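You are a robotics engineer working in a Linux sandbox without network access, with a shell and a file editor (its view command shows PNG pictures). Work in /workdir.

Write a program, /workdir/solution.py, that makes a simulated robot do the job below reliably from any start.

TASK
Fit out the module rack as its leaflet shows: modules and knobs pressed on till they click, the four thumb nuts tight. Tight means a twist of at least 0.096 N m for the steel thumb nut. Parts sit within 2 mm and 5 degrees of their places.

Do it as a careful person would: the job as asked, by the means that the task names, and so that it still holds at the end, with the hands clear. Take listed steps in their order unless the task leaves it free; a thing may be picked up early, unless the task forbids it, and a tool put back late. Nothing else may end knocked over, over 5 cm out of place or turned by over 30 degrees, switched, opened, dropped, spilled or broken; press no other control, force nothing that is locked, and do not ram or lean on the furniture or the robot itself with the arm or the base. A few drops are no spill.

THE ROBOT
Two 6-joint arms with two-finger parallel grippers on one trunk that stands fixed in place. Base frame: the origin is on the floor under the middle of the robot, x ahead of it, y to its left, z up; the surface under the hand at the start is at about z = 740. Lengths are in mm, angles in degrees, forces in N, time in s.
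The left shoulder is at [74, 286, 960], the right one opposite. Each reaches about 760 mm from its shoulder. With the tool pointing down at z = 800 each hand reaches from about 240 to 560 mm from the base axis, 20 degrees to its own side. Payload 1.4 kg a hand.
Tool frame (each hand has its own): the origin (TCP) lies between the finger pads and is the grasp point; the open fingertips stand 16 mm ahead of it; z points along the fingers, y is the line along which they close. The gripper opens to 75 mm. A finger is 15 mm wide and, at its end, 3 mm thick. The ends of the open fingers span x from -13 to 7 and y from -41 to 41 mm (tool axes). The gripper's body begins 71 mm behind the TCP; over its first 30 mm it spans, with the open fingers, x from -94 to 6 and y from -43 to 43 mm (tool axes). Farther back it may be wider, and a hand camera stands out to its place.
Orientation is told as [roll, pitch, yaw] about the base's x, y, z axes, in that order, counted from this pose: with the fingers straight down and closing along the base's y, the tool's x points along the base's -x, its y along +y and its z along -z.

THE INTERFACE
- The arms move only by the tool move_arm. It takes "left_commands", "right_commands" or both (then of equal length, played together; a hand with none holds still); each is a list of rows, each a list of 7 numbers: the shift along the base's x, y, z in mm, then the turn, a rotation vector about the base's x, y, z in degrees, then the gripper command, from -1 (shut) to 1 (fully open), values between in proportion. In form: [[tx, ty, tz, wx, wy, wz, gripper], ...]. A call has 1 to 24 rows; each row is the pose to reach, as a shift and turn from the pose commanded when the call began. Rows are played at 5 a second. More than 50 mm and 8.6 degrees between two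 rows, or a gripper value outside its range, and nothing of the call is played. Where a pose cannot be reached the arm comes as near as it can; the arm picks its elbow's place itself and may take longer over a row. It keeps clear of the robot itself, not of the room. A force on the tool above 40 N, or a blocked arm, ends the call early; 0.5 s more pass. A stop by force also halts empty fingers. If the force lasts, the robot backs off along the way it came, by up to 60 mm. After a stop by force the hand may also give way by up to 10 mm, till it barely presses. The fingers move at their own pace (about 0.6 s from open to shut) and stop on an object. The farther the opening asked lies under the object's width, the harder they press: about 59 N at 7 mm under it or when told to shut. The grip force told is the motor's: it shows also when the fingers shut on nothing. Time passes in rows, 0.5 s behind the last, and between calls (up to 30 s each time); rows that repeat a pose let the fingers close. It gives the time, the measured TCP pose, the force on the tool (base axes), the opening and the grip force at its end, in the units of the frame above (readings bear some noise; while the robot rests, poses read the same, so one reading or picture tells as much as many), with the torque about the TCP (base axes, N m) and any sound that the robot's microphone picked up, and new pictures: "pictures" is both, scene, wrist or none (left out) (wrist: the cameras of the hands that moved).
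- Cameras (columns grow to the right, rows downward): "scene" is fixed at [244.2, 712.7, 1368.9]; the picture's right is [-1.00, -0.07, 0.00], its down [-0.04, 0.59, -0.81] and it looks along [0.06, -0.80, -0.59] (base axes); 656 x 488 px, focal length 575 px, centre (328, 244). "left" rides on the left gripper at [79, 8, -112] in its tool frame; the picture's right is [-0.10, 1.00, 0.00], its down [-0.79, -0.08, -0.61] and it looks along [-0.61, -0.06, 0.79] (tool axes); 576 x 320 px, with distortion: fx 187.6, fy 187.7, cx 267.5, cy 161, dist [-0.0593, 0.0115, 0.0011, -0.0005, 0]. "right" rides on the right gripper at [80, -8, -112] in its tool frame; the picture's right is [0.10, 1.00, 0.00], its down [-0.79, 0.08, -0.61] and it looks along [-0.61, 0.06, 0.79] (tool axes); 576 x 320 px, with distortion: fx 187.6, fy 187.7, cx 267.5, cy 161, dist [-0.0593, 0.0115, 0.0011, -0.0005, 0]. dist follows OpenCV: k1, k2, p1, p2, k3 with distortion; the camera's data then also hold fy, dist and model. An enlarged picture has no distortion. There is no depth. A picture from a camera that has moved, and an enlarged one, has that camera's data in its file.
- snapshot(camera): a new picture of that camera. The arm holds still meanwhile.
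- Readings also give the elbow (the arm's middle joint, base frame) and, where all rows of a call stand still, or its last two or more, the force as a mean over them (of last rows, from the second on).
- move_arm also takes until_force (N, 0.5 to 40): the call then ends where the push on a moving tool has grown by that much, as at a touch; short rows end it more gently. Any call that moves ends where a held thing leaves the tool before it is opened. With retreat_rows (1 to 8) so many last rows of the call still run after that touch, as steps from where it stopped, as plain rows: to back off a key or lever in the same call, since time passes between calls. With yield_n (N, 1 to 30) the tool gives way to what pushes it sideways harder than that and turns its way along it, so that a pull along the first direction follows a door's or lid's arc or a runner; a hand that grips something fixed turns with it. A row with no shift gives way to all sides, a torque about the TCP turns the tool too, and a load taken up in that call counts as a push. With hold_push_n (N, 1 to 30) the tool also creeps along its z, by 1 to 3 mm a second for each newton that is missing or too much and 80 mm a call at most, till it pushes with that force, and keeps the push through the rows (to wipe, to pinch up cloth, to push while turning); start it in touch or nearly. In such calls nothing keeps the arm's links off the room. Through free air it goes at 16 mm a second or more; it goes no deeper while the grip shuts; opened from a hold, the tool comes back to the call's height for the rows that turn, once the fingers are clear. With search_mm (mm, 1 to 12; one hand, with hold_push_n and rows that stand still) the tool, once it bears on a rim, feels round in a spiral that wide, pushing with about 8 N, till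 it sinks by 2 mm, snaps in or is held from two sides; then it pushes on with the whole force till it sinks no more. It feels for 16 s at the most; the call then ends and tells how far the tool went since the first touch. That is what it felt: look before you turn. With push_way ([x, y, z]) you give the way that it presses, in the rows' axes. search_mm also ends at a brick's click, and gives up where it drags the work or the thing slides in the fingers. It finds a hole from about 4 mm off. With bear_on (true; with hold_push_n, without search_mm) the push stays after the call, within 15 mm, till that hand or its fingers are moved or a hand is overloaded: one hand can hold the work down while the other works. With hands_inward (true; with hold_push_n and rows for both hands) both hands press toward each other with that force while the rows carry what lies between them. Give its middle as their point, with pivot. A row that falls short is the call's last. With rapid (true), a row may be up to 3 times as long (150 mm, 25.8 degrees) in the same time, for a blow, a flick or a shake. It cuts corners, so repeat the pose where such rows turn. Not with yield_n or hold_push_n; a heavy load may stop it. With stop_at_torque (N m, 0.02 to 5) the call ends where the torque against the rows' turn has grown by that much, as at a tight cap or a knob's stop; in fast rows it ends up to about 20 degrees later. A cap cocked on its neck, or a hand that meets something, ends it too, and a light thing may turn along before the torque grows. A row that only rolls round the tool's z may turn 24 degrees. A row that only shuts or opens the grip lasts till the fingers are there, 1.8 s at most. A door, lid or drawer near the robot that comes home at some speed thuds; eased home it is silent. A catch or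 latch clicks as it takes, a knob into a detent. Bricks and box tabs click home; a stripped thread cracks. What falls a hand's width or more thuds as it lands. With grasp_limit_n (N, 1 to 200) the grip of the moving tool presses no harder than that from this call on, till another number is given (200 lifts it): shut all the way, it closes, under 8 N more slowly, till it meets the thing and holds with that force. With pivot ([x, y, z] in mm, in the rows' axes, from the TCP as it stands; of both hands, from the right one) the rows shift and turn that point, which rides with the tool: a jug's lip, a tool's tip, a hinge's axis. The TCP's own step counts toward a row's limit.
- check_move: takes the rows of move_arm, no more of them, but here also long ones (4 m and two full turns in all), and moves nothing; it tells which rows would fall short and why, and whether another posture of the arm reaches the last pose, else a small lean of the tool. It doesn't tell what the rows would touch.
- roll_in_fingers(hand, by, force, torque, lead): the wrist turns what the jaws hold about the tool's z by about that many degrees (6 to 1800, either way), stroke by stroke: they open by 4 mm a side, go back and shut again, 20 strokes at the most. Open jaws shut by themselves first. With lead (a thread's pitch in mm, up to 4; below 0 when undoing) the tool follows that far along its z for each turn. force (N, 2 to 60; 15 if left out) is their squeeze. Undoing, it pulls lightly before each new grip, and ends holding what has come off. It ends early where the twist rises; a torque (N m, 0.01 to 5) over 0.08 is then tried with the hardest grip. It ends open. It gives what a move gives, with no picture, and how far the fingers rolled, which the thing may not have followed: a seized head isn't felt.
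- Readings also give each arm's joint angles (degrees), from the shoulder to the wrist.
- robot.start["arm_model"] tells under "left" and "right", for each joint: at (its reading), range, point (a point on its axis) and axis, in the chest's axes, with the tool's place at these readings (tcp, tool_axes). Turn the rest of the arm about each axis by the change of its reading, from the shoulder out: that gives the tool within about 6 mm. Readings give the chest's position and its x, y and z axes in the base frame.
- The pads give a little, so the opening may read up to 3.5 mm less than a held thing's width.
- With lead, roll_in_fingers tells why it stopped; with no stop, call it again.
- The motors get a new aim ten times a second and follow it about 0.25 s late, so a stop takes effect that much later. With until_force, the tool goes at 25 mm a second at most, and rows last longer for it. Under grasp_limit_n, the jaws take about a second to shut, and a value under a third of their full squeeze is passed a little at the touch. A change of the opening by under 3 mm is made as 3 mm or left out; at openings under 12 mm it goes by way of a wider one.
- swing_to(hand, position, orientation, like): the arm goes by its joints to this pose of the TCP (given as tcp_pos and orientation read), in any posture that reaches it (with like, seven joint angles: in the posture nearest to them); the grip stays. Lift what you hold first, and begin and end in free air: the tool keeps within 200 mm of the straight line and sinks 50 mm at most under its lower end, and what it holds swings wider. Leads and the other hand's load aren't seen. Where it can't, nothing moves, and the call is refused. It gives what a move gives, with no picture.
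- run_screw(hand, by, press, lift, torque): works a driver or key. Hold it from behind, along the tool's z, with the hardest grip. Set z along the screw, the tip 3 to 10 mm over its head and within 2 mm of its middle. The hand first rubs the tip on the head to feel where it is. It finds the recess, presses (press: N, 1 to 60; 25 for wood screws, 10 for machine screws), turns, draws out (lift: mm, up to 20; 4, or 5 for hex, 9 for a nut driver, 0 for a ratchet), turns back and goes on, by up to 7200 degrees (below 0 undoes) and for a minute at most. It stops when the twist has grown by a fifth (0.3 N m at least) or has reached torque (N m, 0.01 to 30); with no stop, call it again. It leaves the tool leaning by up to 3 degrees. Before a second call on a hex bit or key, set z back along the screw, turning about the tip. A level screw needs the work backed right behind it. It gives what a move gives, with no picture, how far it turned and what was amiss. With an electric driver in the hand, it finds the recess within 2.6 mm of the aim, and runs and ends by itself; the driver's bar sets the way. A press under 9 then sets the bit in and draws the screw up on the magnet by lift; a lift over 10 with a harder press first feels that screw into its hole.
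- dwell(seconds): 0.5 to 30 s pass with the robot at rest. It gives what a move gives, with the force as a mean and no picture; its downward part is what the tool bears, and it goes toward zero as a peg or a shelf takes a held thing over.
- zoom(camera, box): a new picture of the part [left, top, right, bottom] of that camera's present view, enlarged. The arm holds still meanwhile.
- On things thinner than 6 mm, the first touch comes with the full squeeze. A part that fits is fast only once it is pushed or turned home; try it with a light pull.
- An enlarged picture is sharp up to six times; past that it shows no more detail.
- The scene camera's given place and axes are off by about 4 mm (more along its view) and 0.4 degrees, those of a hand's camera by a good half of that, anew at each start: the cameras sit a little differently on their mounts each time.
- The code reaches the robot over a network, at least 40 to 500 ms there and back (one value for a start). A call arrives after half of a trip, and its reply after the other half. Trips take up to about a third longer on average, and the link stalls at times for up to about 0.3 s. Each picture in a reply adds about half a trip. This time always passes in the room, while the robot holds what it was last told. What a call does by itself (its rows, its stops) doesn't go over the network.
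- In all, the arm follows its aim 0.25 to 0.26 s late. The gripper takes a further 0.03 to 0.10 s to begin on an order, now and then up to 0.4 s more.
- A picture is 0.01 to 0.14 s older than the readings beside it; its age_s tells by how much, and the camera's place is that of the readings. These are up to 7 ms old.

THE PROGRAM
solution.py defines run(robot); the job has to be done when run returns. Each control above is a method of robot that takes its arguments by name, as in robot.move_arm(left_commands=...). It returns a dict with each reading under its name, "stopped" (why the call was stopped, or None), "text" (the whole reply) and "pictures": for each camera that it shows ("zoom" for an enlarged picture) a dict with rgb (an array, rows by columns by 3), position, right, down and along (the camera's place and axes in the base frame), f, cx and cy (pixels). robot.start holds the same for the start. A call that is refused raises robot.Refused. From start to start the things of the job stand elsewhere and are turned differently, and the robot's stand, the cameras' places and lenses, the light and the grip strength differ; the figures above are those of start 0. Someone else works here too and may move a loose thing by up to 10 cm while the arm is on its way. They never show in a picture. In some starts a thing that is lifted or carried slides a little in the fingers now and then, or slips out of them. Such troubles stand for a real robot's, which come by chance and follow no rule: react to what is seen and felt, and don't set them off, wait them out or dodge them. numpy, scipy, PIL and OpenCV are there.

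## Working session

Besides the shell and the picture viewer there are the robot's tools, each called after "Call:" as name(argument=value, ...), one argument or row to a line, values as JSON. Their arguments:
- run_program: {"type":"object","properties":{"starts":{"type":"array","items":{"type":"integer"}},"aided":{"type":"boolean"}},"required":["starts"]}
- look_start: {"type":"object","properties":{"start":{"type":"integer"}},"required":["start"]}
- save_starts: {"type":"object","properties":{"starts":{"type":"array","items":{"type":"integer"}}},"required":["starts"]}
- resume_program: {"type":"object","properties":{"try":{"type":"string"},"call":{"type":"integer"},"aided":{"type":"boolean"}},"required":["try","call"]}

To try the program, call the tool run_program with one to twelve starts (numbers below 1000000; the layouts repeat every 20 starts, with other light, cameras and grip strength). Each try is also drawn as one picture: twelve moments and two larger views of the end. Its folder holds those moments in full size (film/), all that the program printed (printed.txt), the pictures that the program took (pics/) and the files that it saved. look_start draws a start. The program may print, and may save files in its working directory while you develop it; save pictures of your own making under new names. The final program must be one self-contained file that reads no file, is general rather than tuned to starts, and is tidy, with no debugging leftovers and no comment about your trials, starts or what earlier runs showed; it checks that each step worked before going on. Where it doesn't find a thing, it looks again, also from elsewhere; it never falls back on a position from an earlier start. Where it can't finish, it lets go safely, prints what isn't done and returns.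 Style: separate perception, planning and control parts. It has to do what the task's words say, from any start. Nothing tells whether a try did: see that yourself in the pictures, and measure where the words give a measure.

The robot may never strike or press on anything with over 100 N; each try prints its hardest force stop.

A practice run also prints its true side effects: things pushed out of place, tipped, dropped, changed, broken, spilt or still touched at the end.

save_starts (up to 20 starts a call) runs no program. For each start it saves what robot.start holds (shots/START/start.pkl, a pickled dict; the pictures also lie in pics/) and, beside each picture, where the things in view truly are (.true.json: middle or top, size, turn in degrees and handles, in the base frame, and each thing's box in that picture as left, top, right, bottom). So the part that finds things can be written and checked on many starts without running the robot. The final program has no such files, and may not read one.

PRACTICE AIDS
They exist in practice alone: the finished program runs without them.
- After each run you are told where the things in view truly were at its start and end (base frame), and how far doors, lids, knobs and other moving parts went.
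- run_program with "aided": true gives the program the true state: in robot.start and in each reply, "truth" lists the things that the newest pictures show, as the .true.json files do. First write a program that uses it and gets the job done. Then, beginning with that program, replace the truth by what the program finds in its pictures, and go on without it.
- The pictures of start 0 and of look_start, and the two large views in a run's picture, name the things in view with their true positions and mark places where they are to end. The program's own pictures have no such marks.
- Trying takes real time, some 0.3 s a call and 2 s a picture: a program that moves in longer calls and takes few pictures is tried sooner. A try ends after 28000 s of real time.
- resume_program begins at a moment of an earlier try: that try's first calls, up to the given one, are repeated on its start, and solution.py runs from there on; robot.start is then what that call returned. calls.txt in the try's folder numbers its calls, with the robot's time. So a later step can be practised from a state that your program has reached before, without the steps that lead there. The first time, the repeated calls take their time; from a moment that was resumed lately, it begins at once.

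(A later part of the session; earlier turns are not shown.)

```bash
cd /workdir && cat src/p6_plan.py
```

```text
# ======================================================================================================
# Planning: grasps and transfers
# ======================================================================================================

# Where a part belongs: on which thing, its pose there, and how far above that pose the two first meet.
Seat = namedtuple("Seat", "base local entry")
# A way to pinch a thing, in its frame: the line of closing is y of axes; the fingertips stay short of the faces.
Pinch = namedtuple("Pinch", "centre axes width cost faces")
# held is the thing's pose in the tool frame; centre is the point of the thing that lies between the pads.
Grasp = namedtuple("Grasp", "cost hand tool held centre width opening")
Rest = namedtuple("Rest", "turn settled cost")
# A grasp, and the pose to which it brings the thing: its seat if final, else a place on the board.
Move = namedtuple("Move", "cost grasp target final")

STEEPEST = np.cos(56 * DEG)         # the fingers never point farther from straight down
ROOM_COST = np.array([np.inf, 6.0, 3.0, 1.2, 0.3, 0.0])         # for no room, and for each margin of the terrain
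ROUGH = 11                                                      # a rough check takes one in so many points
RELEASE = {True: 9.0, False: 18.0}                              # how far the fingers open at a seat, and elsewhere
HOVER = 26.0                                                    # from so high over a grasp the last look is taken
HANDY_X = 350.0                                                 # so far ahead the hands can lean in most ways
STROKE_OPENING, DRAWING_OPENING = 2 * RADIUS["nut"] + 12, 38.0
RACK_SHIFT = 38.0                                               # so far the rack may be drawn toward the robot
AWKWARD = 7.0                                                   # the cost of a pinch from which on that pays
DRAWN_BY = "blue"                                               # the module by whose handle a filled rack is drawn


def seat_of(world, thing, colour):
    if thing.kind == "module":
        return Seat(world.rack, pose((0, SLOT_Y[colour], SEAT_Z)), 52.0)
    if thing.kind == "nut":
        return Seat(world.rack, pose((HOLE_X, SLOT_Y[colour], SEAT_Z + PANEL_Z)), STUD_TOP - SEAT_Z - PANEL_Z)
    return Seat(world.modules[colour], pose((SHAFT_X[thing.kind], 0, KNOB_Z)), SHAFT_TOP - KNOB_Z)


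def pinches(thing):
    if thing.kind == "module":
        handle = np.array([HANDLE_X, 0, PANEL_Z + 10])
        return [*(Pinch(handle, rots(2, k * np.pi / 2), (25.8, 7.8)[k % 2], 2.0 * (k % 2), [(-EZ, 8.7)]) for k in range(4)),
                *(Pinch(np.array([29, y, PANEL_Z / 2]), rots(0, k * np.pi / 2), PANEL_Z, 2 + abs(y) / 8, [])
                  for k in (-1, 1) for y in (-17, -8, 8, 17))]
    radius, height = RADIUS[thing.kind], HEIGHT[thing.kind]
    middle, off = (8.2, 2.5) if thing.kind == "nut" else (height / 2, 4.2)
    return [*(Pinch(z * EZ, np.eye(3), 2 * radius, cost, [(-EZ, z), (EZ, height - z), (EX, radius), (-EX, radius)])
              for z, cost in ((middle, 0.0), (middle - off, 2.0), (middle + off, 2.0))),
            *(Pinch(height / 2 * EZ, rots(0, k * np.pi / 2), height, 3.0, []) for k in (-1, 1))]


def spares(thing):
    """By how much the fingers may open beyond a pinch; over a module they stay narrower than its panel."""
    return (16, 9) if thing.round else (13, 9)


def rests(thing):
    """The ways to set a thing down: its turn as the fingers open, the turn to which it settles, and the cost."""
    if thing.kind == "module":
        return [Rest(R, R, 0.0) for R in rots(0, np.array([0, 1, -1]) * LYING_MODULE)]
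    leaning = [(0, 0), (180, 180)] + [(k * a, k * b) for k in (-1, 1) for a, b in ((20, 0), (90, 90), (104, 90))]
    return [Rest(rots(1, a * DEG), rots(1, b * DEG), 1.0 * (a != b)) for a, b in leaning]


def pinched_turns(thing, T, pinch, step):
    """How a thing may be turned once the pads have squared it up, and by how much they turn it."""
    if not thing.round:
        return T[None, :3, :3], np.zeros(1)
    across = unit(np.cross(EZ, T[:3, 2]) + 1e-3 * np.cross(T[:3, 2], EX))
    level = np.c_[np.cross(across, T[:3, 2]), across, T[:3, 2]]
    spins = np.arange(0, 360, step) if pinch.faces else [0]
    spin, askew = (a.ravel() * DEG for a in np.meshgrid(spins, np.arange(-15, 16, step)))
    return level @ rots(2, spin) @ rots(0, askew), np.abs(askew)


def grasp_choices(thing, T, pinch, spare, floor, step=15):
    """Tool poses that pinch a thing which rests at T, its poses in the tool, the costs, and a number for each way to hold it."""
    turns, askew = pinched_turns(thing, T, pinch, step)
    grips = pinch.axes @ tool_axes(0.0, np.arange(0, 360, step / 2) * DEG)
    axes = turns[:, None] @ grips
    i, j = np.nonzero((axes[..., 2, 2] < -STEEPEST) & (np.abs(axes[..., 2, 1]) < 0.62) & (askew[:, None] * 11 < spare - 5))
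    axes, grips, centre = axes[i, j], grips[j], carry(T, pinch.centre)
    overshoot = np.full(len(axes), 11.0)           # how far the fingertips reach past the centre
    for normal, distance in [(-axes[:, 2], centre[2] - floor + 0.5), *((n @ grips, d) for n, d in pinch.faces)]:
        free = distance - 1.2 - np.abs(normal[:, :2]) @ [FINGERTIP_HALF, pinch.width / 2 + 2.5]
        overshoot = np.where(normal[:, 2] > STEEPEST, np.minimum(overshoot, free / np.maximum(normal[:, 2], 0.1)), overshoot)
    pads = np.c_[np.full(len(axes), GRIP_POINT[0]), 0 * overshoot, FINGERTIP_Z - overshoot]
    tools = poses_of(centre - np.einsum("nij,nj->ni", axes, pads), axes)
    held = poses_of(pads - pinch.centre @ grips, grips.transpose(0, 2, 1))
    costs = pinch.cost + (askew[i] / (12 * DEG)) ** 2 + 16 * axes[:, 2, 1] ** 2 + 0.6 * np.maximum(4 - overshoot, 0) ** 1.5
    return tools, held, np.where(overshoot > 0, costs, np.inf), j


def landed(tools, spare):
    """How high tools stand till their fingers close by so much, if the lower fingertip has come down on the floor."""
    return shifted(tools, (np.abs(tools[..., 2, 1]) * spare / 2)[..., None] * EZ)


def effort(world, hand, tools, lift):
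    """What it costs an arm to come down on each of some tool poses: a stretched arm is a shaky one."""
    q, above = (world.errors[hand].rough_joints(shifted(tools, height * EZ)) for height in (0, lift))
    room, ease = (np.minimum(joint_room(q, low), joint_room(above, low)) / DEG for low in (JOINT_LOW, EASY_LOW))
    cost = (np.maximum(12 - ease, 0) / 6) ** 2 + (np.maximum(-q[..., 2] / DEG - 10, 0) / 25) ** 2
    return np.where(room > 2, cost, np.inf)


def leaning(tools, scale):
    """What it costs to tilt the hand away from the tilt at which its camera sees best."""
    return ((np.arcsin(-tools[..., 2, 0]) / DEG - 8) / scale) ** 2


def repeating(tools, thing):
    """What it costs to try a thing again with the hand much as it was when that failed."""
    return sum(5 * np.exp(-(((tools - tool) / [1, 1, 1, 40]) ** 2).sum((1, 2))) for tool in thing.misses)


def unseen(world, terrain, hand, tools, thing):
    """What it costs if the hand's camera does not see a thing as the hand comes down on it."""
    return 4.0 * terrain.hides(carry_all(tools, world.mount(hand)[None, :3, 3])[:, 0] + HOVER * EZ, world.middle(thing))


def straddling(world, tools, opening, floor):
    """What it costs if an open finger stands over the board while it is to close at the level of the table."""
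    tips = np.array([(i * FINGERTIP_HALF, k * (opening / 2 + 3), FINGERTIP_Z) for i in (-1, 1) for k in (-1, 1)])
    return 4.0 * (world.floor(carry_all(tools, tips)) > floor).any(1)


def crowded(costs, world, terrain, hand, tools, opening, stride=1):
    """Adds to the costs of some tool poses what it costs the hand to come near other things or the robot's stand."""
    mount, possible = world.mount(hand), np.isfinite(costs)
    room = terrain.room(tools[possible], hand_points(mount, opening)[::stride])
    bulk = carry_all(tools[possible], np.vstack([BODY_POINTS[::9], carry(mount, CAMERA_POINTS[::3])])[::min(stride, 4)])
    from_stand = np.maximum(bulk[..., 0] - STAND_FRONT, bulk[..., 2] - STAND_TOP).min(1)
    costs = costs.copy()
    costs[possible] += ROOM_COST[np.searchsorted((0, *Terrain.MARGINS), room)] + (np.maximum(32 - from_stand, 0) / 10) ** 2
    return costs


def upright(T):
    return T[2, 2] > np.cos(8 * DEG)


def leaders(costs, groups, count):
    """The numbers of the few cheapest entries of each group."""
    order = np.lexsort((costs, groups))
    rank = np.arange(len(order)) - np.searchsorted(groups[order], groups[order])
    return order[(rank < count) & np.isfinite(costs[order])]


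class Planner:
    """Plans how one part gets to its seat, by way of places on the board where one grasp will not do."""

    MOVE_COST = 5.0

    def __init__(self, world, thing, seat, hand, but=(), keep_clear=()):
        self.world, self.thing, self.seat, self.hand = world, thing, seat, hand
        self.terrain, self.rests = terrain_of(world, [thing, *but]), rests(thing)
        self.ground = terrain_of(world, [thing, *but], keep_clear) if keep_clear else self.terrain
        self.alone, self.grasps, self.free_places, self.onward = (
            functools.lru_cache(None)(method) for method in (self.alone, self.grasps, self.free_places, self.onward))

    def alone(self, *up):
        """A pose in free air in which the given direction of the thing points up, and the terrain of the thing alone."""
        T = pose((400, 0, 1000), turn_onto(np.array(up), EZ))
        return T, Terrain([(self.thing.shape, T)])

    def suited(self, grasps, turn):
        """Those grasps in which the thing can be taken up or set down when it is turned so; all, if no turn is given."""
        if turn is None:
            return grasps
        ups = [grasp.held[:3, :3] @ turn[2] for grasp in grasps]
        grasps = [grasp for grasp, up in zip(grasps, ups) if up[2] < -STEEPEST and abs(up[1]) < 0.1]
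        if self.thing.round:
            return grasps
        (T, own), mount = self.alone(*turn[2].round(3)), self.world.mounts[self.hand]
        return [grasp for grasp in grasps if own.room(T @ inverse(grasp.held)[None], hand_points(mount, grasp.opening))]

    def grasps(self, hand):
        """For each way to hold the thing, the hand's best grasp on it where it lies."""
        found = self.search_grasps(hand, 15)
        if self.thing.round and (not found or found[0].cost > 6):
            found = self.search_grasps(hand, 7.5)
        return found if self.thing.round else self.suited(found, self.world.pose(self.thing)[:3, :3])

    def search_grasps(self, hand, step):
        world, thing, found = self.world, self.thing, []
        floors = np.unique(world.floor(world.middle(thing) + level_shifts(20, 20)))
        for pinch, spare, floor in itertools.product(pinches(thing), spares(thing), floors):
            tools, held, costs, ways = grasp_choices(thing, world.pose(thing), pinch, spare, floor, step)
            costs += effort(world, hand, tools, HOVER) + leaning(tools, 35) + repeating(tools, thing)
            costs += unseen(world, self.terrain, hand, tools, thing) + 1.5 * (spare < 10) + 0.7 * (hand != self.hand)
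            opening = pinch.width + spare
            costs += straddling(world, tools, opening, floor)
            best, stood = leaders(costs, ways, 8 if found and found[0].cost < 1.5 else len(costs)), landed(tools, spare)
            best = best[leaders(crowded(costs[best], world, self.terrain, hand, stood[best], opening, ROUGH), ways[best], 90 / step)]
            costs = crowded(costs[best], world, self.terrain, hand, stood[best], opening)
            found += [Grasp(costs[k], hand, tools[best[k]], held[best[k]], pinch.centre, pinch.width, opening)
                      for k in leaders(costs, ways[best], 1)]
            found.sort(key=lambda grasp: grasp.cost)
        return found

    def plain_grasps(self, hand, turn):
        """Some grasps on the thing wherever it rests on the board, turned so."""
        T, spare, found = resting(self.thing.shape, turn, np.zeros(3), 0.0), spares(self.thing)[0], []
        for pinch in pinches(self.thing)[:1 if self.thing.round else None]:
            tools, _, costs, _ = grasp_choices(self.thing, T, pinch, spare, 0.0)
            found += [Grasp(cost, hand, tool, inverse(tool) @ T, pinch.centre, pinch.width, pinch.width + spare)
                      for cost, tool in zip(costs, tools) if cost < pinch.cost + 1.0]
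        return self.suited([found[k] for k in self.world.rng.permutation(len(found))[:90]], turn)

    def free_places(self, k):
        """The places at which the thing may be set down in its k-th way, and their costs."""
        targets, costs = self.draw_places(self.rests[k].turn)
        return targets, costs + self.rests[k].cost

    def draw_places(self, turn):
        """Random poses on the board in which the thing, turned so, has room; and their costs."""
        world, shape, terrain, uniform = self.world, self.thing.shape, self.ground, self.world.rng.uniform
        T = resting(shape, turn, np.zeros(3), 0.0)
        outline = np.unique(np.round(carry(T, shape.skin)[:, :2] / 5), axis=0) * 5
        footprint = np.c_[outline, np.full(len(outline), 2.0)]
        spots = carry(world.pose(world.board), uniform(-1, 1, (1000 if self.thing.round else 12000, 3)) * [*BOARD_HALF, 0])
        frames = poses_of(spots, rots(2, uniform(0, 2 * np.pi, len(spots))))
        support = footprint * [[2.2, 2.2, 1], [0.6, 0.8, 1]][not self.thing.round]
        frames = frames[(world.floor(carry_all(frames, support[::ROUGH // 2])) == BOARD_Z).all(1)]
        frames = frames[terrain.room(frames, footprint[::ROUGH]) >= 7]
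        frames = frames[terrain.room(frames, footprint) >= 7][:250]
        tight = sum(terrain.room(frames, footprint + spare * unit(footprint * [1, 1, 0])) < 10 for spare in (0, 10, 22))
        far = np.linalg.norm(frames[:, :2, 3] - world.pose(world.rack)[:2, 3], axis=1)
        return frames @ T, 0.8 * tight + far / 300

    def goals(self, stops):
        """Where the next move may lead with so many stops to make: turn, poses, and the cost from there on."""
        if stops == 0:
            spins = np.arange(0, 360, 15) * DEG if self.thing.round else np.zeros(1)
            yield np.eye(3), self.world.pose(self.seat.base) @ self.seat.local @ poses_of(0.0, rots(2, spins)), 0 * spins
        for k, rest in enumerate(self.rests) if stops else ():
            if upright(rest.settled) == (stops == 1) and rest.settled[2, 2] > -0.5:
                targets, costs = self.free_places(k)
                yield rest.turn, targets, costs + self.MOVE_COST + self.onward(k, stops - 1)

    def onward(self, k, stops):
        """The cost of the way to the seat, with so many more stops, from each free place of the k-th kind."""
        rest, targets = self.rests[k], self.free_places(k)[0]
        starts = targets @ inverse(resting(self.thing.shape, rest.turn, np.zeros(3), 0.0))
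        starts = starts @ resting(self.thing.shape, rest.settled, np.zeros(3), 0.0)
        best, stride = np.full(len(starts), np.inf), ROUGH if self.thing.round else 1
        for hand in HANDS:
            plain = self.plain_grasps(hand, rest.settled)
            for turn, targets, costs in self.goals(stops):
                grasps = self.suited(plain, turn)
                if grasps and len(targets) and len(starts):
                    ahead = self.holding(grasps, targets, costs[:, None], stops == 0, ROUGH if stops else stride).min(0)
                    ahead += [grasp.cost for grasp in grasps]
                    best = np.minimum(best, self.holding(grasps, starts, ahead, False, stride).min(1))
        return best

    def holding(self, grasps, targets, costs, final, stride=1):
        """Adds to some costs what it takes to hold the thing at each target (rows) in each grasp (columns)."""
        world, hand = self.world, grasps[0].hand
        tools = targets[:, None] @ np.linalg.inv([grasp.held for grasp in grasps])
        costs = costs + leaning(tools, 15 if final else 35) + effort(world, hand, tools, self.seat.entry + 14 if final else HOVER)
        if final and self.thing.kind == "nut":
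            turned = targets[:, None] @ pose(R=rots(2, -75 * DEG)) @ np.linalg.inv(targets[:, None]) @ tools
            costs += np.minimum(effort(world, hand, turned, 0), 4)
        widths = np.array([grasp.width for grasp in grasps])
        for width in np.unique(widths):
            same = widths == width
            costs[:, same] = crowded(costs[:, same], world, self.terrain, hand, tools[:, same], width + RELEASE[final], stride)
        return costs

    def best_move(self, choices, goals, final):
        """The cheapest move to any of the goals, with a grasp out of one of the lists."""
        moves, start = [], self.world.pose(self.thing)[:3, 3]
        for turn, targets, costs in goals:
            for grasps in filter(None, (self.suited(grasps, turn)[:40] for grasps in choices)):
                costs_ = (costs + np.linalg.norm(targets[:, :3, 3] - start, axis=1) / 250)[:, None] + [g.cost for g in grasps]
                rough = self.holding(grasps, targets, costs_, final, ROUGH)
                for g, grasp in enumerate(grasps):
                    best = np.argsort(rough[:, g])[:6]
                    exact = self.holding([grasp], targets[best], costs_[best, g:g + 1], final)[:, 0]
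                    moves += [Move(cost, grasp, targets[t], final) for cost, t in zip(exact, best) if np.isfinite(cost)]
        return min(moves, key=lambda move: move.cost, default=None)

    def next_move(self):
        """The first move of the best way to the seat; its cost is that of the whole way."""
        choices, best = [self.grasps(hand) for hand in HANDS], None
        for stops in range(0 if upright(self.world.pose(self.thing)) else 1, 4) if any(choices) else ():
            if best is None or best.cost > (stops + 1.5) * self.MOVE_COST + 3 * stops:
                move = self.best_move(choices, self.goals(stops), stops == 0)
                best = move if move and (best is None or move.cost < best.cost) else best
        return best

    def aside(self, grasps=None):
        """The best move to any free place, with one of the given grasps or of all."""
        goals = ((rest.turn, *self.free_places(k), 4 * (1 - rest.settled[2, 2])) for k, rest in enumerate(self.rests))
        return self.best_move([grasps] if grasps else [self.grasps(hand) for hand in HANDS],
                              ((turn, targets, costs + lying) for turn, targets, costs, lying in goals), False)

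    def as_taken(self, grasp, turn):
        """The best move that lets a held thing go just over a free place, leaning as it did when it was taken up.

        A module is righted as far as the hand can manage.
        """
        up = turn[2] if self.thing.round else max((rest.turn[2] for rest in self.rests), key=lambda up: up @ turn[2])
        righting, goals = rotvec(turn_onto(up, turn[2])), []
        for share in (0,) if self.thing.round else (0, 0.25, 0.5, 0.75, 1):
            targets, costs = self.draw_places(turn @ rot(share * righting))
            costs += np.abs(targets[:, 0, 3] - HANDY_X) / 50 + (1 - share) * np.linalg.norm(righting) / (5 * DEG)
            goals += [(None, shifted(targets, drop * EZ), costs + drop) for drop in ((4, 8, 12) if self.thing.round else (4,))]
        return self.best_move([[grasp]], goals, False)


def finger_reach(points, margin):
    """For points in the frames of some tools: how far out each finger meets them, if it is larger by a margin."""
    x, y, z = np.moveaxis(points, -1, 0)
    between = (x > np.interp(z, FINGER[:, 4], FINGER[:, 0]) - margin) & (x < FINGER[-1, 1] + margin)
    return np.where(between & (z < FINGERTIP_Z + 1.5 * margin), [-y, y], -99.0)


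class Snatching:
    """Searches grips of any lean, which hold a thing by friction alone, just as it lies."""

    def __init__(self, world, thing, hand):
        self.world, self.thing, self.hand, self.terrain = world, thing, hand, terrain_of(world)
        self.skin = carry(world.pose(thing), thing.shape.surface(1.5 if thing.round else 4.0))

    def overlap(self, tools, opening, stride=1):
        return self.terrain.overlap(tools, hand_points(self.world.mount(self.hand), opening)[::stride])

    def stood(self, tools, spare):
        return landed(tools, spare) if self.thing.round else tools

    def first_guesses(self, count=12000):
        world, shape, uniform = self.world, self.thing.shape, self.world.rng.uniform
        heading, spin = uniform(-np.pi, np.pi, (2, count))
        axes = rots(2, heading) @ rots(1, np.arccos(uniform(0.45, 1, count))) @ rots(2, spin) @ TOOL_DOWN
        anchors = shape.middle + uniform(-1, 1, (count, 3)) * np.minimum(0.3 * (shape.high - shape.low), 30)
        tools = poses_of(carry(world.pose(self.thing), anchors) - axes @ GRIP_POINT, axes)
        tools = tools[np.isfinite(effort(world, self.hand, tools, HOVER))]
        return tools[np.argsort(self.overlap(tools, 30 if self.thing.round else 70, ROUGH))[:500]]

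    def rated(self, tools):
        """The grasps that come of closing the fingers at some tool poses, each after its cost with all overlap counted."""
        world, thing, into_thing = self.world, self.thing, inverse(self.world.pose(self.thing))
        points = (self.skin - tools[:, None, :3, 3]) @ tools[:, :3, :3]
        inner, reach, outer = (finger_reach(points, margin) for margin in (-3.5 if thing.round else -2.5, 0.0, 2.0))
        weights = np.exp((reach - reach.max(2, keepdims=True)) / 0.7)
        contacts = (weights[..., None] * points).sum(2) / weights.sum(2)[..., None]
        widths, centres = reach.max(2).sum(0), contacts.mean(0)
        openings = 4 * np.ceil((outer.max(2) + [centres[:, 1], -centres[:, 1]]).max(0) / 2) + 8
        middles = np.einsum("nij,nj->ni", tools[:, :3, :3], centres) + tools[:, :3, 3]
        tools = shifted(tools, centres[:, 1:2] * tools[:, :3, 1])
        brink = np.minimum(widths - inner.max(2).sum(0), 8)         # how much of the width only the pads' rims hold
        slant = np.linalg.norm((contacts[1] - contacts[0])[:, ::2], axis=1) / np.maximum(widths, 1)
        arm = np.linalg.norm((middles - world.middle(thing))[:, :2], axis=1)
        costs = effort(world, self.hand, tools, HOVER) + repeating(tools, thing) + (slant / 0.3) ** 2 + (arm / 15) ** 2
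        costs += 3 * brink + unseen(world, self.terrain, self.hand, tools, thing) if thing.round else brink ** 2 / 2
        rated = []
        for opening in np.unique(openings[openings <= 75]):
            some = np.flatnonzero((openings == opening) & (widths > 6) & np.isfinite(costs))
            rated += [(costs[k] + overlap, Grasp(costs[k], self.hand, tools[k], inverse(into_thing @ tools[k]),
                                                 carry(into_thing, middles[k]), widths[k], opening))
                      for k, overlap in zip(some, self.overlap(self.stood(tools[some], opening - widths[some]), opening))]
        return rated

    def grasps(self):
        """Improves the first guesses by ever smaller random changes."""
        found, tools = [], self.first_guesses()
        for scale in np.geomspace(3, 0.6, 12):
            found = sorted(found + self.rated(tools), key=lambda rated: rated[0])[:30] if len(tools) else found
            tools = np.array([nudged(grasp.tool, scale * self.world.rng.normal(0, np.repeat([0.8, 2 * DEG], 3)))
                              for _, grasp in found for _ in range(12)])
        return [grasp._replace(cost=crowded(np.array([grasp.cost]), self.world, self.terrain, self.hand,
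                                            self.stood(grasp.tool[None], grasp.opening - grasp.width), grasp.opening)[0])
                for _, grasp in found]


def plan_snatch(world, thing, rival=np.inf):
    """The best grip by friction alone on a thing, if it is clearly better than a pinch of the given cost."""
    limit = rival - (6 if thing.round else 11)
    grasps = [grasp for hand in HANDS for grasp in Snatching(world, thing, hand).grasps()] if limit > 0 else []
    return min((grasp for grasp in grasps if grasp.cost < limit), key=lambda grasp: grasp.cost, default=None)


def plan_clearing(world, thing, seat, hand):
    """A loose neighbour that keeps a thing from its way to the seat."""
    def gap(other):
        return np.linalg.norm(carry(world.pose(other), other.shape.skin[::5]) - world.middle(thing), axis=1).min()

    neighbours = sorted((other for other in world.parts if other.loose and other is not thing and gap(other) < 150), key=gap)
    for count in range(1, min(len(neighbours), 4) + 1):
        if Planner(world, thing, seat, hand, but=neighbours[:count]).next_move():
            return neighbours[count - 1]
    return None


def behind_rack(world, points):
    x, y, _ = carry(inverse(world.site), points).T
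    return (x > 70) & (np.abs(y) < 115)


def cramped(world, thing):
    """Whether a small part lies so close behind the rack that it would be awkward to pinch past the modules."""
    if not (thing.loose and thing.round and behind_rack(world, world.middle(thing))):
        return False
    planner = Planner(world, thing, None, HANDS[0])
    planner.terrain = terrain_of(world, [thing, *world.modules.values()],
                                 [(module.shape, world.site @ seat_of(world, module, colour).local)
                                  for colour, module in world.modules.items()])
    return all(grasp.cost > AWKWARD for hand in HANDS for grasp in planner.grasps(hand))


def before_rack(world, thing):
    """Whether a loose part lies where the rack is to be drawn, or too near to be picked up afterwards."""
    if not thing.loose:
        return False
    x, y, _ = carry(inverse(world.site) @ world.pose(thing), thing.shape.skin).T
    return ((x > -85 - RACK_SHIFT) & (x < 0) & (np.abs(y) < 104)).any()


def plan_drawing(world):
    """The hand, and the tool pose in which it pinches the rack by its middle wall, or once filled by a module's handle."""
    mounted = [thing for thing in world.parts if thing.found and not thing.loose]
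    point, tilt = ((HANDLE_X, SLOT_Y[DRAWN_BY], SEAT_Z + PANEL_Z + 12), 60) if mounted else ((10, 0, 48), 45)
    axes = tool_axes(0.0, np.arange(tilt, 14, -5) * DEG)        # a low hand pulls best
    tools = world.pose(world.rack) @ poses_of(point - axes @ GRIP_POINT, axes)
    ends, options = shifted(tools, -RACK_SHIFT * world.site[:3, 0]), []
    for hand in HANDS:
        costs = 0.4 * np.arange(len(tools)) + effort(world, hand, tools, HOVER) + effort(world, hand, ends, HOVER)
        for poses, gone in ((tools, []), (ends, [world.rack, *mounted])):
            costs = crowded(costs, world, terrain_of(world, gone), hand, poses, DRAWING_OPENING)
        options.append((hand, tools, costs))
    return cheapest(options)


def cheapest(options):
    """The best hand and tool pose out of some lists of poses with their costs; None if none is possible."""
    hand, tools, costs = min(options, key=lambda option: option[2].min())
    return (hand, tools[costs.argmin()]) if np.isfinite(costs.min()) else None


def tools_round(hand, point, pads, tilt):
    """Tool poses that put a point of the tool on a point of the room, turning clockwise from one to the next."""
    radial = np.arctan2(*(point - arm_base(hand))[1::-1])
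    axes = tool_axes(radial + np.arange(105, -106, -15) * DEG, tilt)
    return poses_of(point - axes @ pads, axes)


def plan_strokes(world, nut, seat):
    """The hand, and its tool poses round a seated nut in the sense of tightening, that give the longest easy stroke."""
    terrain, point, options = terrain_of(world, [nut]), carry(world.pose(seat.base) @ seat.local, 9.5 * EZ), []
    for hand, tilt in itertools.product(HANDS, np.arange(8, 48, 6) * DEG):
        tools = tools_round(hand, point, GRIP_POINT, tilt)
        costs = crowded(effort(world, hand, tools, 22) + leaning(tools, 25), world, terrain, hand, tools, STROKE_OPENING)
        for first, last in itertools.combinations(range(len(tools)), 2):
            options.append((last - first - 1.5 * costs[first:last + 1].max(), hand, tools[first:last + 1]))
    worth, hand, tools = max(options, key=lambda option: option[0])
    return (hand, tools) if np.isfinite(worth) else None


def plan_push(world, thing, point, pads, opening):
    """The hand, and the tool pose that puts a point of the tool on a point of a seated thing, to push it home."""
    terrain, options = terrain_of(world, [thing]), []
    for hand, tilt in itertools.product(HANDS, np.arange(0, 54, 6) * DEG):
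        tools = tools_round(hand, carry(world.pose(thing), point), pads, tilt)
        costs = effort(world, hand, tools, 18) + leaning(tools, 15) + repeating(tools, thing)
        options.append((hand, tools, crowded(costs, world, terrain, hand, tools, opening)))
    return cheapest(options)
```

```bash
cd /workdir && cat src/p3_world.py; for n in 1061 1075 1111 1150 1162 1167; do sed -n "$((n-2)),$((n+1))p" solution.py; echo ---; done
```

```text
# ======================================================================================================
# Perception: where the hands and the things truly are
# ======================================================================================================

POOR_MATCH = 0.3        # with fewer of its edges found, a thing is not where it is thought to be


def spread(shift, turn, about=np.zeros(3)):
    """The covariance of a twist from deviations in mm and degrees, the turn being about a given point."""
    M = lever(-np.asarray(about, float))
    return M @ np.diag(np.r_[np.broadcast_to(shift, 3), np.broadcast_to(turn, 3) * DEG] ** 2) @ M.T


def both_axes(R):
    return np.kron(np.eye(2), R)


class Thing:
    """A rigid thing. Its pose is kept relative to its parent: another thing, a hand's name, or None for the room."""

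    def __init__(self, kind, colour, shape):
        self.kind, self.colour, self.shape = kind, colour, shape
        self.parent, self.local = None, None
        self.slot = None                # its place in the covariance
        self.sure = False               # whether it has been looked at closely where it lies
        self.score = 0.0                # how well it matched when it was found
        self.doubts = 0                 # in how many pictures on end it has not matched
        self.last_place = None
        self.fitted = False             # whether it has clicked home, or has been turned tight
        self.fallen = False             # whether it has slipped out of the fingers and lies as it fell
        self.misses = []                # tool poses with which it could not be picked up or pushed home

    @property
    def found(self):
        return self.local is not None

    @property
    def plain(self):
        """Whether it has been found beyond doubt; shadows and print may pass for a nut."""
        return self.found and (self.sure or self.kind != "nut" or self.score > 0.73)

    @property
    def loose(self):
        return self.found and self.parent is None

    @property
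    def round(self):
        return self.kind in RADIUS

    def __str__(self):
        noun = {"large": "large knob", "small": "small knob", "nut": "thumb nut"}.get(self.kind, self.kind)
        return f"{self.colour} {noun}" if self.colour else noun


class ArmErrors:
    """How a hand's true pose departs from what its motors read."""

    OFFSET, STAND, FLEX, PLAY, SLACK, MOUNT = (slice(k, k + 6) for k in range(0, 36, 6))
    COUNT = 36
    PRIOR = np.r_[np.array([2, 1, 1, 3, 3, 3]) * DEG, 7, 7, 7, np.full(3, 1.5 * DEG),
                  np.array([0, 0.04, 0.06, 0.25, 0.4, 0]) * DEG, np.array([0.1, 0.05, 0.05, 0.1, 0.1, 0.1]) * DEG,
                  np.full(3, 0.6), np.full(3, 0.15 * DEG), np.full(3, 3.0), np.full(3, 0.25 * DEG)]
    STAND_CENTRE = np.array([400.0, 0.0, 850.0])
    MASSES = np.array([1.2, 1.0, 0.5, 0.4, 0.7])

    def __init__(self, hand):
        self.hand = hand
        self.values = np.zeros(self.COUNT)
        self.values[self.FLEX] = np.array([0, 0.05, 0.1, 0.55, 0.8, 0]) * DEG
        self.values[self.PLAY] = -np.array([0.18, 0.05, 0.05, 0.05, 0.05, 0.05]) * DEG

    def weight_torques(self, q):
        points, axes, T = joint_frames(self.hand, q)
        lumps = np.vstack([(points[1:4] + points[2:5]) / 2, points[4], carry(T, [-40, 0, -90])])
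        torques = np.einsum("jlc,jc->jl", np.cross(lumps - points[:, None], -EZ), axes) * self.MASSES * 9.81e-3
        return np.triu(torques, -1).sum(1)

    def bend(self, q, sense):
        return self.values[self.OFFSET] + self.values[self.FLEX] * self.weight_torques(q) + self.values[self.PLAY] * sense

    def stand(self):
        return nudged(pose(self.STAND_CENTRE), self.values[self.STAND]) @ pose(-self.STAND_CENTRE)

    def tool(self, q, sense):
        """The true pose of the tool when the motors read q and last turned in the given senses."""
        return nudged(self.stand() @ forward(self.hand, q + self.bend(q, sense)), self.values[self.SLACK])

    def rate(self, q, sense):
        """The twist of the tool for a change in each of the values."""
        J = both_axes(self.stand()[:3, :3]) @ jacobian(self.hand, q + self.bend(q, sense))
        return np.hstack([J, lever(self.tool(q, sense)[:3, 3] - self.STAND_CENTRE), J * self.weight_torques(q),
                          J * sense, np.eye(6), np.zeros((6, 6))])

    def rough_joints(self, T):
        """The readings at which the tool has these true poses, to within a degree; for stacks of poses."""
        return joints_for(self.hand, inverse(self.stand()) @ T) - self.values[self.OFFSET]

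    def joints(self, T, sense=0.0):
        """The readings at which the tool has this true pose; NaN out of reach."""
        true = joints_for(self.hand, inverse(self.stand()) @ nudged(T, -self.values[self.SLACK]))
        return true - self.bend(true - self.values[self.OFFSET], sense)


class World:
    """One Kalman filter over the errors of both arms and the poses of all things, fed by edges in pictures."""

    def __init__(self, mounts):
        self.mounts, self.rng = mounts, np.random.default_rng(0)
        self.site = None                # the pose in which the rack stands when the work begins
        self.errors = {hand: ArmErrors(hand) for hand in HANDS}
        self.arm_slot = {hand: slice(k * ArmErrors.COUNT, (k + 1) * ArmErrors.COUNT) for k, hand in enumerate(HANDS)}
        self.joints, self.sense = {}, {hand: np.zeros(6) for hand in HANDS}
        self.rack, self.board = Thing("rack", None, rack_shape()), Thing("board", None, board_shape())
        self.modules = {colour: Thing("module", colour, module_shape(colour)) for colour in COLOURS}
        self.knobs = [Thing(size, colour, knob_shape(size, colour)) for size in SHAFT_X for colour in COLOURS]
        self.nuts = [Thing("nut", None, nut_shape()) for _ in COLOURS]
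        self.parts = [*self.modules.values(), *self.nuts, *self.knobs]
        self.things = [self.rack, self.board, *self.parts]
        for k, thing in enumerate(self.things):
            thing.slot = slice(2 * ArmErrors.COUNT + 6 * k, 2 * ArmErrors.COUNT + 6 * k + 6)
        self.P = np.diag(np.r_[ArmErrors.PRIOR, ArmErrors.PRIOR, np.zeros(6 * len(self.things))] ** 2)

    def pose(self, item):
        """The true pose of a thing or of a hand's tool."""
        if item is None:
            return np.eye(4)
        if item in HANDS:
            return self.errors[item].tool(self.joints[item], self.sense[item])
        return self.pose(item.parent) @ item.local

    def middle(self, thing):
        return carry(self.pose(thing), thing.shape.middle)

    def held(self, hand):
        return next((thing for thing in self.parts if thing.parent == hand), None)

    def camera(self, hand):
        return self.pose(hand) @ self.mount(hand)

    def mount(self, hand):
        return nudged(self.mounts[hand], self.errors[hand].values[ArmErrors.MOUNT])

    def solids(self, but=()):
        return [(thing.shape, self.pose(thing)) for thing in self.things if thing.found and thing not in but]

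    def rate(self, item):
        """The twist of a thing or a tool, in the room's axes, for a change in each of the filter's values."""
        rate = np.zeros((6, len(self.P)))
        if item in HANDS:
            rate[:, self.arm_slot[item]] = self.errors[item].rate(self.joints[item], self.sense[item])
        elif item is not None:
            R = self.pose(item.parent)[:3, :3]
            rate = lever(R @ item.local[:3, 3]) @ self.rate(item.parent)
            rate[:, item.slot] = both_axes(R)
        return rate

    def relative_rate(self, thing, base):
        return self.rate(thing) - lever((self.pose(thing) - self.pose(base))[:3, 3]) @ self.rate(base)

    def camera_rate(self, hand):
        R = self.pose(hand)[:3, :3]
        rate = lever(R @ self.mount(hand)[:3, 3]) @ self.rate(hand)
        rate[:, self.arm_slot[hand]][:, ArmErrors.MOUNT] = both_axes(R)
        return rate

    def put(self, thing, local, covariance, parent=None):
        """Starts the estimate of a thing afresh."""
        thing.parent, thing.local, thing.doubts = parent, local, 0
        self.P[thing.slot, :] = self.P[:, thing.slot] = 0
        self.P[thing.slot, thing.slot] = covariance

    def hand_over(self, thing, parent):
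        """Keeps a thing's pose relative to another parent from now on."""
        T, base = self.pose(thing), self.pose(parent)
        change = np.eye(len(self.P))
        change[thing.slot] = both_axes(base[:3, :3].T) @ self.relative_rate(thing, parent)
        self.P = change @ self.P @ change.T
        thing.parent, thing.local = parent, inverse(base) @ T

    def forget(self, thing):
        thing.last_place = self.middle(thing) if thing.plain else thing.last_place
        self.put(thing, None, 0.0)
        thing.sure, thing.fitted, thing.score = False, False, 0.0

    def loosen(self, thing, shift, turn):
        """Allows for a move of a thing, of so many mm and degrees along and about the room's axes."""
        T, axes = self.pose(thing), both_axes(self.pose(thing.parent)[:3, :3])
        self.P[thing.slot, thing.slot] += axes.T @ spread(shift, turn, T[:3, :3] @ thing.shape.middle) @ axes

    def doubt_arm(self, hand):
        self.P[self.arm_slot[hand], self.arm_slot[hand]] += np.diag((ArmErrors.PRIOR / 3) ** 2)

    def felt(self, thing, base, gap):
        """Takes in that a thing touched another when it was thought to be gap above it."""
        row = self.relative_rate(thing, base)[2]
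        gain = self.P @ row / (row @ self.P @ row + 0.35 ** 2)
        self.apply(-gain * gap)
        self.P -= np.outer(gain, row @ self.P)

    def anchor(self, thing):
        """Takes a thing's pose as exact, so that the frame of all estimates stops drifting."""
        shared = self.P[:, thing.slot]
        self.P = self.P - shared @ np.linalg.solve(shared[thing.slot], shared.T)

    def over_rack(self, point):
        on_rack = carry(inverse(self.pose(self.rack)), point)
        return (np.abs(on_rack[..., :2]) < RACK_HALF).all(-1) & (on_rack[..., 2] > SEAT_Z + PANEL_Z)

    def floor(self, point):
        """The height of the table, the board or the seated modules' panels under a point."""
        over_board = (np.abs(carry(inverse(self.pose(self.board)), point)[..., :2]) < BOARD_HALF).all(-1)
        return np.select([self.over_rack(point), over_board], [BOARD_Z + SEAT_Z + PANEL_Z, BOARD_Z], TABLE_Z)

    def arm_moved(self, hand, q):
        """Notes a new reading. What the error model misses at one posture is forgotten on the way to the next."""
        step = q - self.joints.get(hand, q)
        self.joints[hand] = q
        play = np.maximum(-self.errors[hand].values[ArmErrors.PLAY], 0.05 * DEG)
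        self.sense[hand] = np.clip(self.sense[hand] + step / play, -1, 1)
        kept = np.exp(-np.linalg.norm(step) / (40 * DEG))
        rows = np.arange(len(self.P))[self.arm_slot[hand]][ArmErrors.SLACK]
        self.errors[hand].values[ArmErrors.SLACK] *= kept
        self.P[rows, :] *= kept
        self.P[:, rows] *= kept
        self.P[rows, rows] += (1 - kept ** 2) * ArmErrors.PRIOR[ArmErrors.SLACK] ** 2

    def apply(self, step):
        for hand in HANDS:
            self.errors[hand].values = self.errors[hand].values + step[self.arm_slot[hand]]
        for thing in self.things:
            if thing.found:
                thing.local = nudged(thing.local, step[thing.slot])

    def state(self):
        return [errors.values for errors in self.errors.values()], [thing.local for thing in self.things]

    def restore(self, state):
        for errors, values in zip(self.errors.values(), state[0]):
            errors.values = values
        for thing, local in zip(self.things, state[1]):
            thing.local = local

    def seen_at(self, hand, thing, seen, covariance):
        """Takes in that a thing was seen at this pose in the axes of a hand's camera."""
        total = np.zeros(len(self.P))
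        for _ in range(4):
            T, camera = self.pose(thing), self.camera(hand)
            G = self.rate(thing) - lever(T[:3, 3] - camera[:3, 3]) @ self.camera_rate(hand)
            gain = self.P @ G.T @ np.linalg.inv(G @ self.P @ G.T + covariance)
            step = gain @ (twist_to(T, camera @ seen) + G @ total) - total
            self.apply(step)
            total += step
        self.P -= gain @ G @ self.P

    def observe(self, picture, hand, opening):
        """Refines all estimates by a picture of a hand's camera. Returns how well each thing in view matched."""
        things, before = [thing for thing in self.things if thing.found], self.state()
        gripper = hand_shape(opening)
        P, scores = self.fit_edges(picture, hand, gripper, things, things)
        sound = [thing for thing in things if scores.get(thing, 1) > POOR_MATCH]
        if len(sound) < len(things):
            self.restore(before)
            P = self.fit_edges(picture, hand, gripper, things, sound)[0]
        self.P = (P + P.T) / 2
        picture.T, picture.hand = self.camera(hand), (gripper, self.pose(hand))
        return scores

    def fit_edges(self, picture, hand, gripper, things, trusted):
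        items, shapes = things + [hand], [thing.shape for thing in things] + [gripper]
        wanted = [k for k, item in enumerate(items) if item in trusted or item == hand]
        total, identity = np.zeros(len(self.P)), np.eye(len(self.P))

        def poses():
            picture.T = self.camera(hand)
            return [self.pose(item) for item in items]

        for first in (True, False):
            now, camera_rate = poses(), self.camera_rate(hand)
            edges = Edges(picture, list(zip(shapes, now)), wanted)
            G = np.array([self.rate(item) - lever(T[:3, 3] - picture.eye) @ camera_rate for item, T in zip(items, now)])
            for k in np.flatnonzero([shape.radius < 30 for shape in shapes]):
                ray = unit(now[k][:3, 3] - picture.eye)         # the size of a small thing tells too little of its range
                G[k, :3] -= np.outer(ray, ray @ G[k, :3])
            rows = np.einsum("ni,nij->nj", edges.compare(now, 1.0)[2], G[edges.owner])
            doubt = np.sqrt(np.maximum(((rows @ self.P) * rows).sum(1), 0))
            reach = np.clip(3 * doubt + 3, 3, 16 if first else 4)
            edges.search(reach)
            noise = edges.noise()
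            for share in np.linspace(1, 0, 12 if first else 3):
                sigma = 0.9 * (reach / 2) ** share
                miss, weight, _ = edges.compare(poses(), sigma)
                weight = weight / (noise * sigma / 0.9) ** 2
                gain = np.linalg.solve(identity + self.P @ (rows.T @ (rows * weight[:, None])), identity)
                step = gain @ (self.P @ (rows.T @ (weight * miss)) - total)
                self.apply(step)
                total += step
        weight = edges.compare(poses(), 1.0)[1]
        matched, due = (np.bincount(edges.owner, w, len(items)) for w in (weight * edges.trust, edges.trust))
        return gain @ self.P, {thing: matched[k] / due[k] for k, thing in enumerate(things) if due[k] >= 8}
            rays = part.rays(np.stack(np.meshgrid(*(np.arange(2, n, 4) - 0.5 for n in part.size)), -1)).reshape(-1, 3)
            known, _, _, material = cast(part.eye, rays, [part.hand, *others])
            self.views.append((part.eye, rays, known, np.interp(odds, (0, 0.3, 0.5, 1), (-1, 0, 0, 1)) * (material != self.colour)))
        self.total = sum(np.maximum(gain, 0).sum() for *_, gain in self.views)
---
        eye, rays, _, gain = self.views[0]
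        ray, lean = np.maximum(gain, 1e-6) @ rays, rng.uniform(0, 30 * DEG, count) * rng.normal(size=(2, count))
        turns = rots(2, rng.uniform(-np.pi, np.pi, count)) @ rots(1, lean[0]) @ rots(0, rng.integers(0, 4, count) * np.pi / 2 + lean[1])
        middles = eye + np.outer((BOARD_Z + rng.uniform(25, 100, count) - eye[2]) / ray[2], ray)
---
        pixel, depth = picture.project(place)
        ray = place - picture.eye
        hidden = cast(picture.eye, unit(ray + level_shifts(5, 5)), [picture.hand, (STAND, np.eye(4)), *others])[0] < np.linalg.norm(ray) - 25
        if depth > 0 and picture.holds(pixel, 10) and hidden.mean() < 0.5:
---
        flat = max((fit.score for fit, _ in fits), default=0.0)
        if hints is not None and not things[0].round and flat < 0.7:
            fits += [(fit, things[0]) for fit in leaning_fits(world, things[0], place, others, self.views, hints) if fit.score > flat + 0.08]
        fits.sort(key=lambda entry: -entry[0].score)
---

def unexplained(world, picture, materials=MATERIALS):
    """For each pixel: the point that it shows a little over the floor, and whether nothing known of these materials is in the way."""
    step = 3
---
    solids = [(world.board.shape, world.pose(world.board)), picture.hand, (STAND, np.eye(4)), *world.solids([world.board])]
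    _, owner, _, material = cast(picture.eye, picture.rays(pixels.reshape(-1, 2)), solids)
    taken = ((owner > 0) & np.isin(material, [MATERIAL[name] for name in materials])) | ((owner == 0) & (material == MATERIAL["any"]))
    taken = cv2.dilate(np.kron(taken.reshape(pixels.shape[:2]), np.ones((step, step), np.uint8)), np.ones((5, 5), np.uint8))
---
```

```bash
cd /workdir && python3 -c "import black" 2>&1 | tail -1; grep -n "wrapped" tmp/*.py | head -3; awk 'length($0) > 120 { print substr(FILENAME,5,2) ":" FNR ":" $0 }' src/p*.py
```

```text
ModuleNotFoundError: No module named 'black'
tmp/sol043.py:101:def wrapped(angle):
tmp/solution_024.py:101:def wrapped(angle):
tmp/solution_028.py:101:def wrapped(angle):
p1:72:            grid = np.stack(np.meshgrid(*(steps(np.linalg.norm(np.diff(v, axis=k), axis=3).max()) for k in range(3))), -1)
p1:151:        shape.block((*sorted((21 * k, 48 * k)), -16.8, 16.8, 0), (*sorted((19 * k, 49.75 * k)), -18.6, 18.6, 6.1), colour)
p2:104:    """A camera's colour cast: the commonest pale colour in which its wide views show the bench where the grey board lies."""
p2:108:        colours.append(picture.at(pixels[None], cv2.blur(picture.image, (5, 5)))[0][picture.holds(pixels, 3) & (depth > 0)])
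p2:212:        turning -= spin * (turning * spin).sum(1, keepdims=True)        # a round thing looks the same however it is spun
p3:81:        return self.values[self.OFFSET] + self.values[self.FLEX] * self.weight_torques(q) + self.values[self.PLAY] * sense
p3:284:                ray = unit(now[k][:3, 3] - picture.eye)         # the size of a small thing tells too little of its range
p4:100:    slides = [*np.outer((0, 2, 4, 6, 9, 12), -EZ), *(tool[:3, :3] @ (x, 0, z) for x in (-4, 0, 4) for z in (0, -3, -6, -9))]
p4:146:            self.views.append((part.eye, rays, known, np.interp(odds, (0, 0.3, 0.5, 1), (-1, 0, 0, 1)) * (material != self.colour)))
p4:160:        turns = rots(2, rng.uniform(-np.pi, np.pi, count)) @ rots(1, lean[0]) @ rots(0, rng.integers(0, 4, count) * np.pi / 2 + lean[1])
p4:179:    guesses = sorted((cover.improved(T, rng, 150) for T in sorted(cover.guesses(rng, 1500), key=cover)[-20:]), key=cover)
p4:180:    flips = [body @ pose(R=rots(2, a * np.pi) @ rots(0, b * np.pi / 2)) @ inverse(body) for a in range(2) for b in range(4)]
p4:196:        hidden = cast(picture.eye, unit(ray + level_shifts(5, 5)), [picture.hand, (STAND, np.eye(4)), *others])[0] < np.linalg.norm(ray) - 25
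p4:235:            fits += [(fit, things[0]) for fit in leaning_fits(world, things[0], place, others, self.views, hints) if fit.score > flat + 0.08]
p4:240:            rivals = [fit.score for fit, thing in fits if thing is not self.thing or not same_rest(thing, fit.T, self.fit.T)]
p4:247:    """For each pixel: the point that it shows a little over the floor, and whether nothing known of these materials is in the way."""
p4:250:    solids = [(world.board.shape, world.pose(world.board)), picture.hand, (STAND, np.eye(4)), *world.solids([world.board])]
p4:252:    taken = ((owner > 0) & np.isin(material, [MATERIAL[name] for name in materials])) | ((owner == 0) & (material == MATERIAL["any"]))
p4:253:    taken = cv2.dilate(np.kron(taken.reshape(pixels.shape[:2]), np.ones((step, step), np.uint8)), np.ones((5, 5), np.uint8))
p4:279:    gx, gy = (cv2.Sobel(np.log(image + 12), cv2.CV_32F, *order, scale=0.125) * free[..., None] for order in ((1, 0), (0, 1)))
p4:306:        strength = weakest[peak] ** 2 / strongest[peak] * (odd[peak] - 0.7 * surround) * (near.sum() / around.sum()) ** 4
p5:36:    """A tool's pose so much higher. Near the stand, of which the robot keeps its hands clear, the way up slants off it."""
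p5:112:        ways = [targets + np.minimum(rise / np.maximum(rays[:, 2:], 1.0), 1) * rays for rise in (14, 24, 36, 48, 58, 68, 85, 97)]
p6:40:        return [*(Pinch(handle, rots(2, k * np.pi / 2), (25.8, 7.8)[k % 2], 2.0 * (k % 2), [(-EZ, 8.7)]) for k in range(4)),
p6:75:    """Tool poses that pinch a thing which rests at T, its poses in the tool, the costs, and a number for each way to hold it."""
p6:79:    i, j = np.nonzero((axes[..., 2, 2] < -STEEPEST) & (np.abs(axes[..., 2, 1]) < 0.62) & (askew[:, None] * 11 < spare - 5))
p6:84:        overshoot = np.where(normal[:, 2] > STEEPEST, np.minimum(overshoot, free / np.maximum(normal[:, 2], 0.1)), overshoot)
p6:88:    costs = pinch.cost + (askew[i] / (12 * DEG)) ** 2 + 16 * axes[:, 2, 1] ** 2 + 0.6 * np.maximum(4 - overshoot, 0) ** 1.5
p6:133:    costs[possible] += ROOM_COST[np.searchsorted((0, *Terrain.MARGINS), room)] + (np.maximum(32 - from_stand, 0) / 10) ** 2
p6:161:        """A pose in free air in which the given direction of the thing points up, and the terrain of the thing alone."""
p6:166:        """Those grasps in which the thing can be taken up or set down when it is turned so; all, if no turn is given."""
p6:193:            best = best[leaders(crowded(costs[best], world, self.terrain, hand, stood[best], opening, ROUGH), ways[best], 90 / step)]
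p6:220:        spots = carry(world.pose(world.board), uniform(-1, 1, (1000 if self.thing.round else 12000, 3)) * [*BOARD_HALF, 0])
p6:234:            yield np.eye(3), self.world.pose(self.seat.base) @ self.seat.local @ poses_of(0.0, rots(2, spins)), 0 * spins
p6:260:        costs = costs + leaning(tools, 15 if final else 35) + effort(world, hand, tools, self.seat.entry + 14 if final else HOVER)
p6:267:            costs[:, same] = crowded(costs[:, same], world, self.terrain, hand, tools[:, same], width + RELEASE[final], stride)
p6:275:                costs_ = (costs + np.linalg.norm(targets[:, :3, 3] - start, axis=1) / 250)[:, None] + [g.cost for g in grasps]
p6:308:            goals += [(None, shifted(targets, drop * EZ), costs + drop) for drop in ((4, 8, 12) if self.thing.round else (4,))]
p6:342:        """The grasps that come of closing the fingers at some tool poses, each after its cost with all overlap counted."""
p6:362:                      for k, overlap in zip(some, self.overlap(self.stood(tools[some], opening - widths[some]), opening))]
p6:373:                                            self.stood(grasp.tool[None], grasp.opening - grasp.width), grasp.opening)[0])
p6:389:    neighbours = sorted((other for other in world.parts if other.loose and other is not thing and gap(other) < 150), key=gap)
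p6:421:    """The hand, and the tool pose in which it pinches the rack by its middle wall, or once filled by a module's handle."""
p6:453:        costs = crowded(effort(world, hand, tools, 22) + leaning(tools, 25), world, terrain, hand, tools, STROKE_OPENING)
p7:104:            moved = (np.abs(self.q - before) > 0.08 * DEG) & (np.abs(aims[-1] - path[-1] - self.slack) > 0.99 * self.FRICTION)
p7:106:            self.slack = np.clip(np.clip(slack, trail - 1.4 * self.FRICTION, trail + 1.4 * self.FRICTION), -4 * DEG, 4 * DEG)
p7:148:        """Goes so far along a way against a steady load, adding step by step to the command what the joints fall short."""
p7:160:        return np.vstack([hand_points(self.world.mount(self.hand), width), *([carry(held.local, held.shape.skin)] if held else [])])
p8:29:            score = max(score for part, score in scores.items() if part is thing or (part.parent is thing and part.fitted))
p8:42:        return Viewpoints(self.world, terrain, hand, centre + low, centre + high + (terrain.unknown_base - BOARD_Z) * EZ, count)
p8:192:            if place is None or self.is_refuted(place, 20) or self.accept(Verdict(world, [module], place, [picture], 35), self.LIKELY):
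p8:201:        for _, place, colours in sorted(small_spots(world, picture), key=lambda spot: -spot[0] - 5 * bool(spot[2]))[:14]:
p8:205:            if things and not self.is_refuted(place, 10) and sum(np.linalg.norm(place - spot) < 9 for spot in tried) < 3:
p8:247:        """Looks closely at where a thing is thought to lie, from more sides till it is clear what lies there and how."""
p8:270:        """Looks from two sides at a part that does not match on its seat, and gives it up for lost if it is not there."""
p8:310:            thing = max(found, key=lambda thing: (not thing.loose, world.over_rack(world.middle(thing)), thing.sure, thing.plain,
p8:337:        if scores.get(thing, 1.0) < POOR_MATCH and terrain_of(world, [thing]).sight(picture.eye, world.middle(thing)[None])[0]:
p9:141:        """Lets go of what is not to be lifted, takes the hands up, and sets down at a free place what they still hold."""
p9:290:        with contextlib.suppress(Setback):      # once turned, a nut is let go: it may have caught, and would lift the rack
p9:340:        """Takes the hand off a part that it has put on, and sees whether that is there; a click counts if it sits low."""
p9:350:        """Pushes a part home: a knob in a fresh pinch, which keeps it from tipping; a module with the shut fingertips."""
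p9:392:        return pose(self.world.pose(self.nut)[:3, 3] + lift * EZ, self.world.pose(self.seat.base)[:3, :3]) @ self.on_seat
p9:485:        self.world = World({hand: inverse(tool_reading(start, hand)) @ camera_pose(start["pictures"][hand]) for hand in HANDS})
p9:514:        if ("module", DRAWN_BY) in self.done and not self.fit("module", DRAWN_BY):        # the pull may have unclicked it
```

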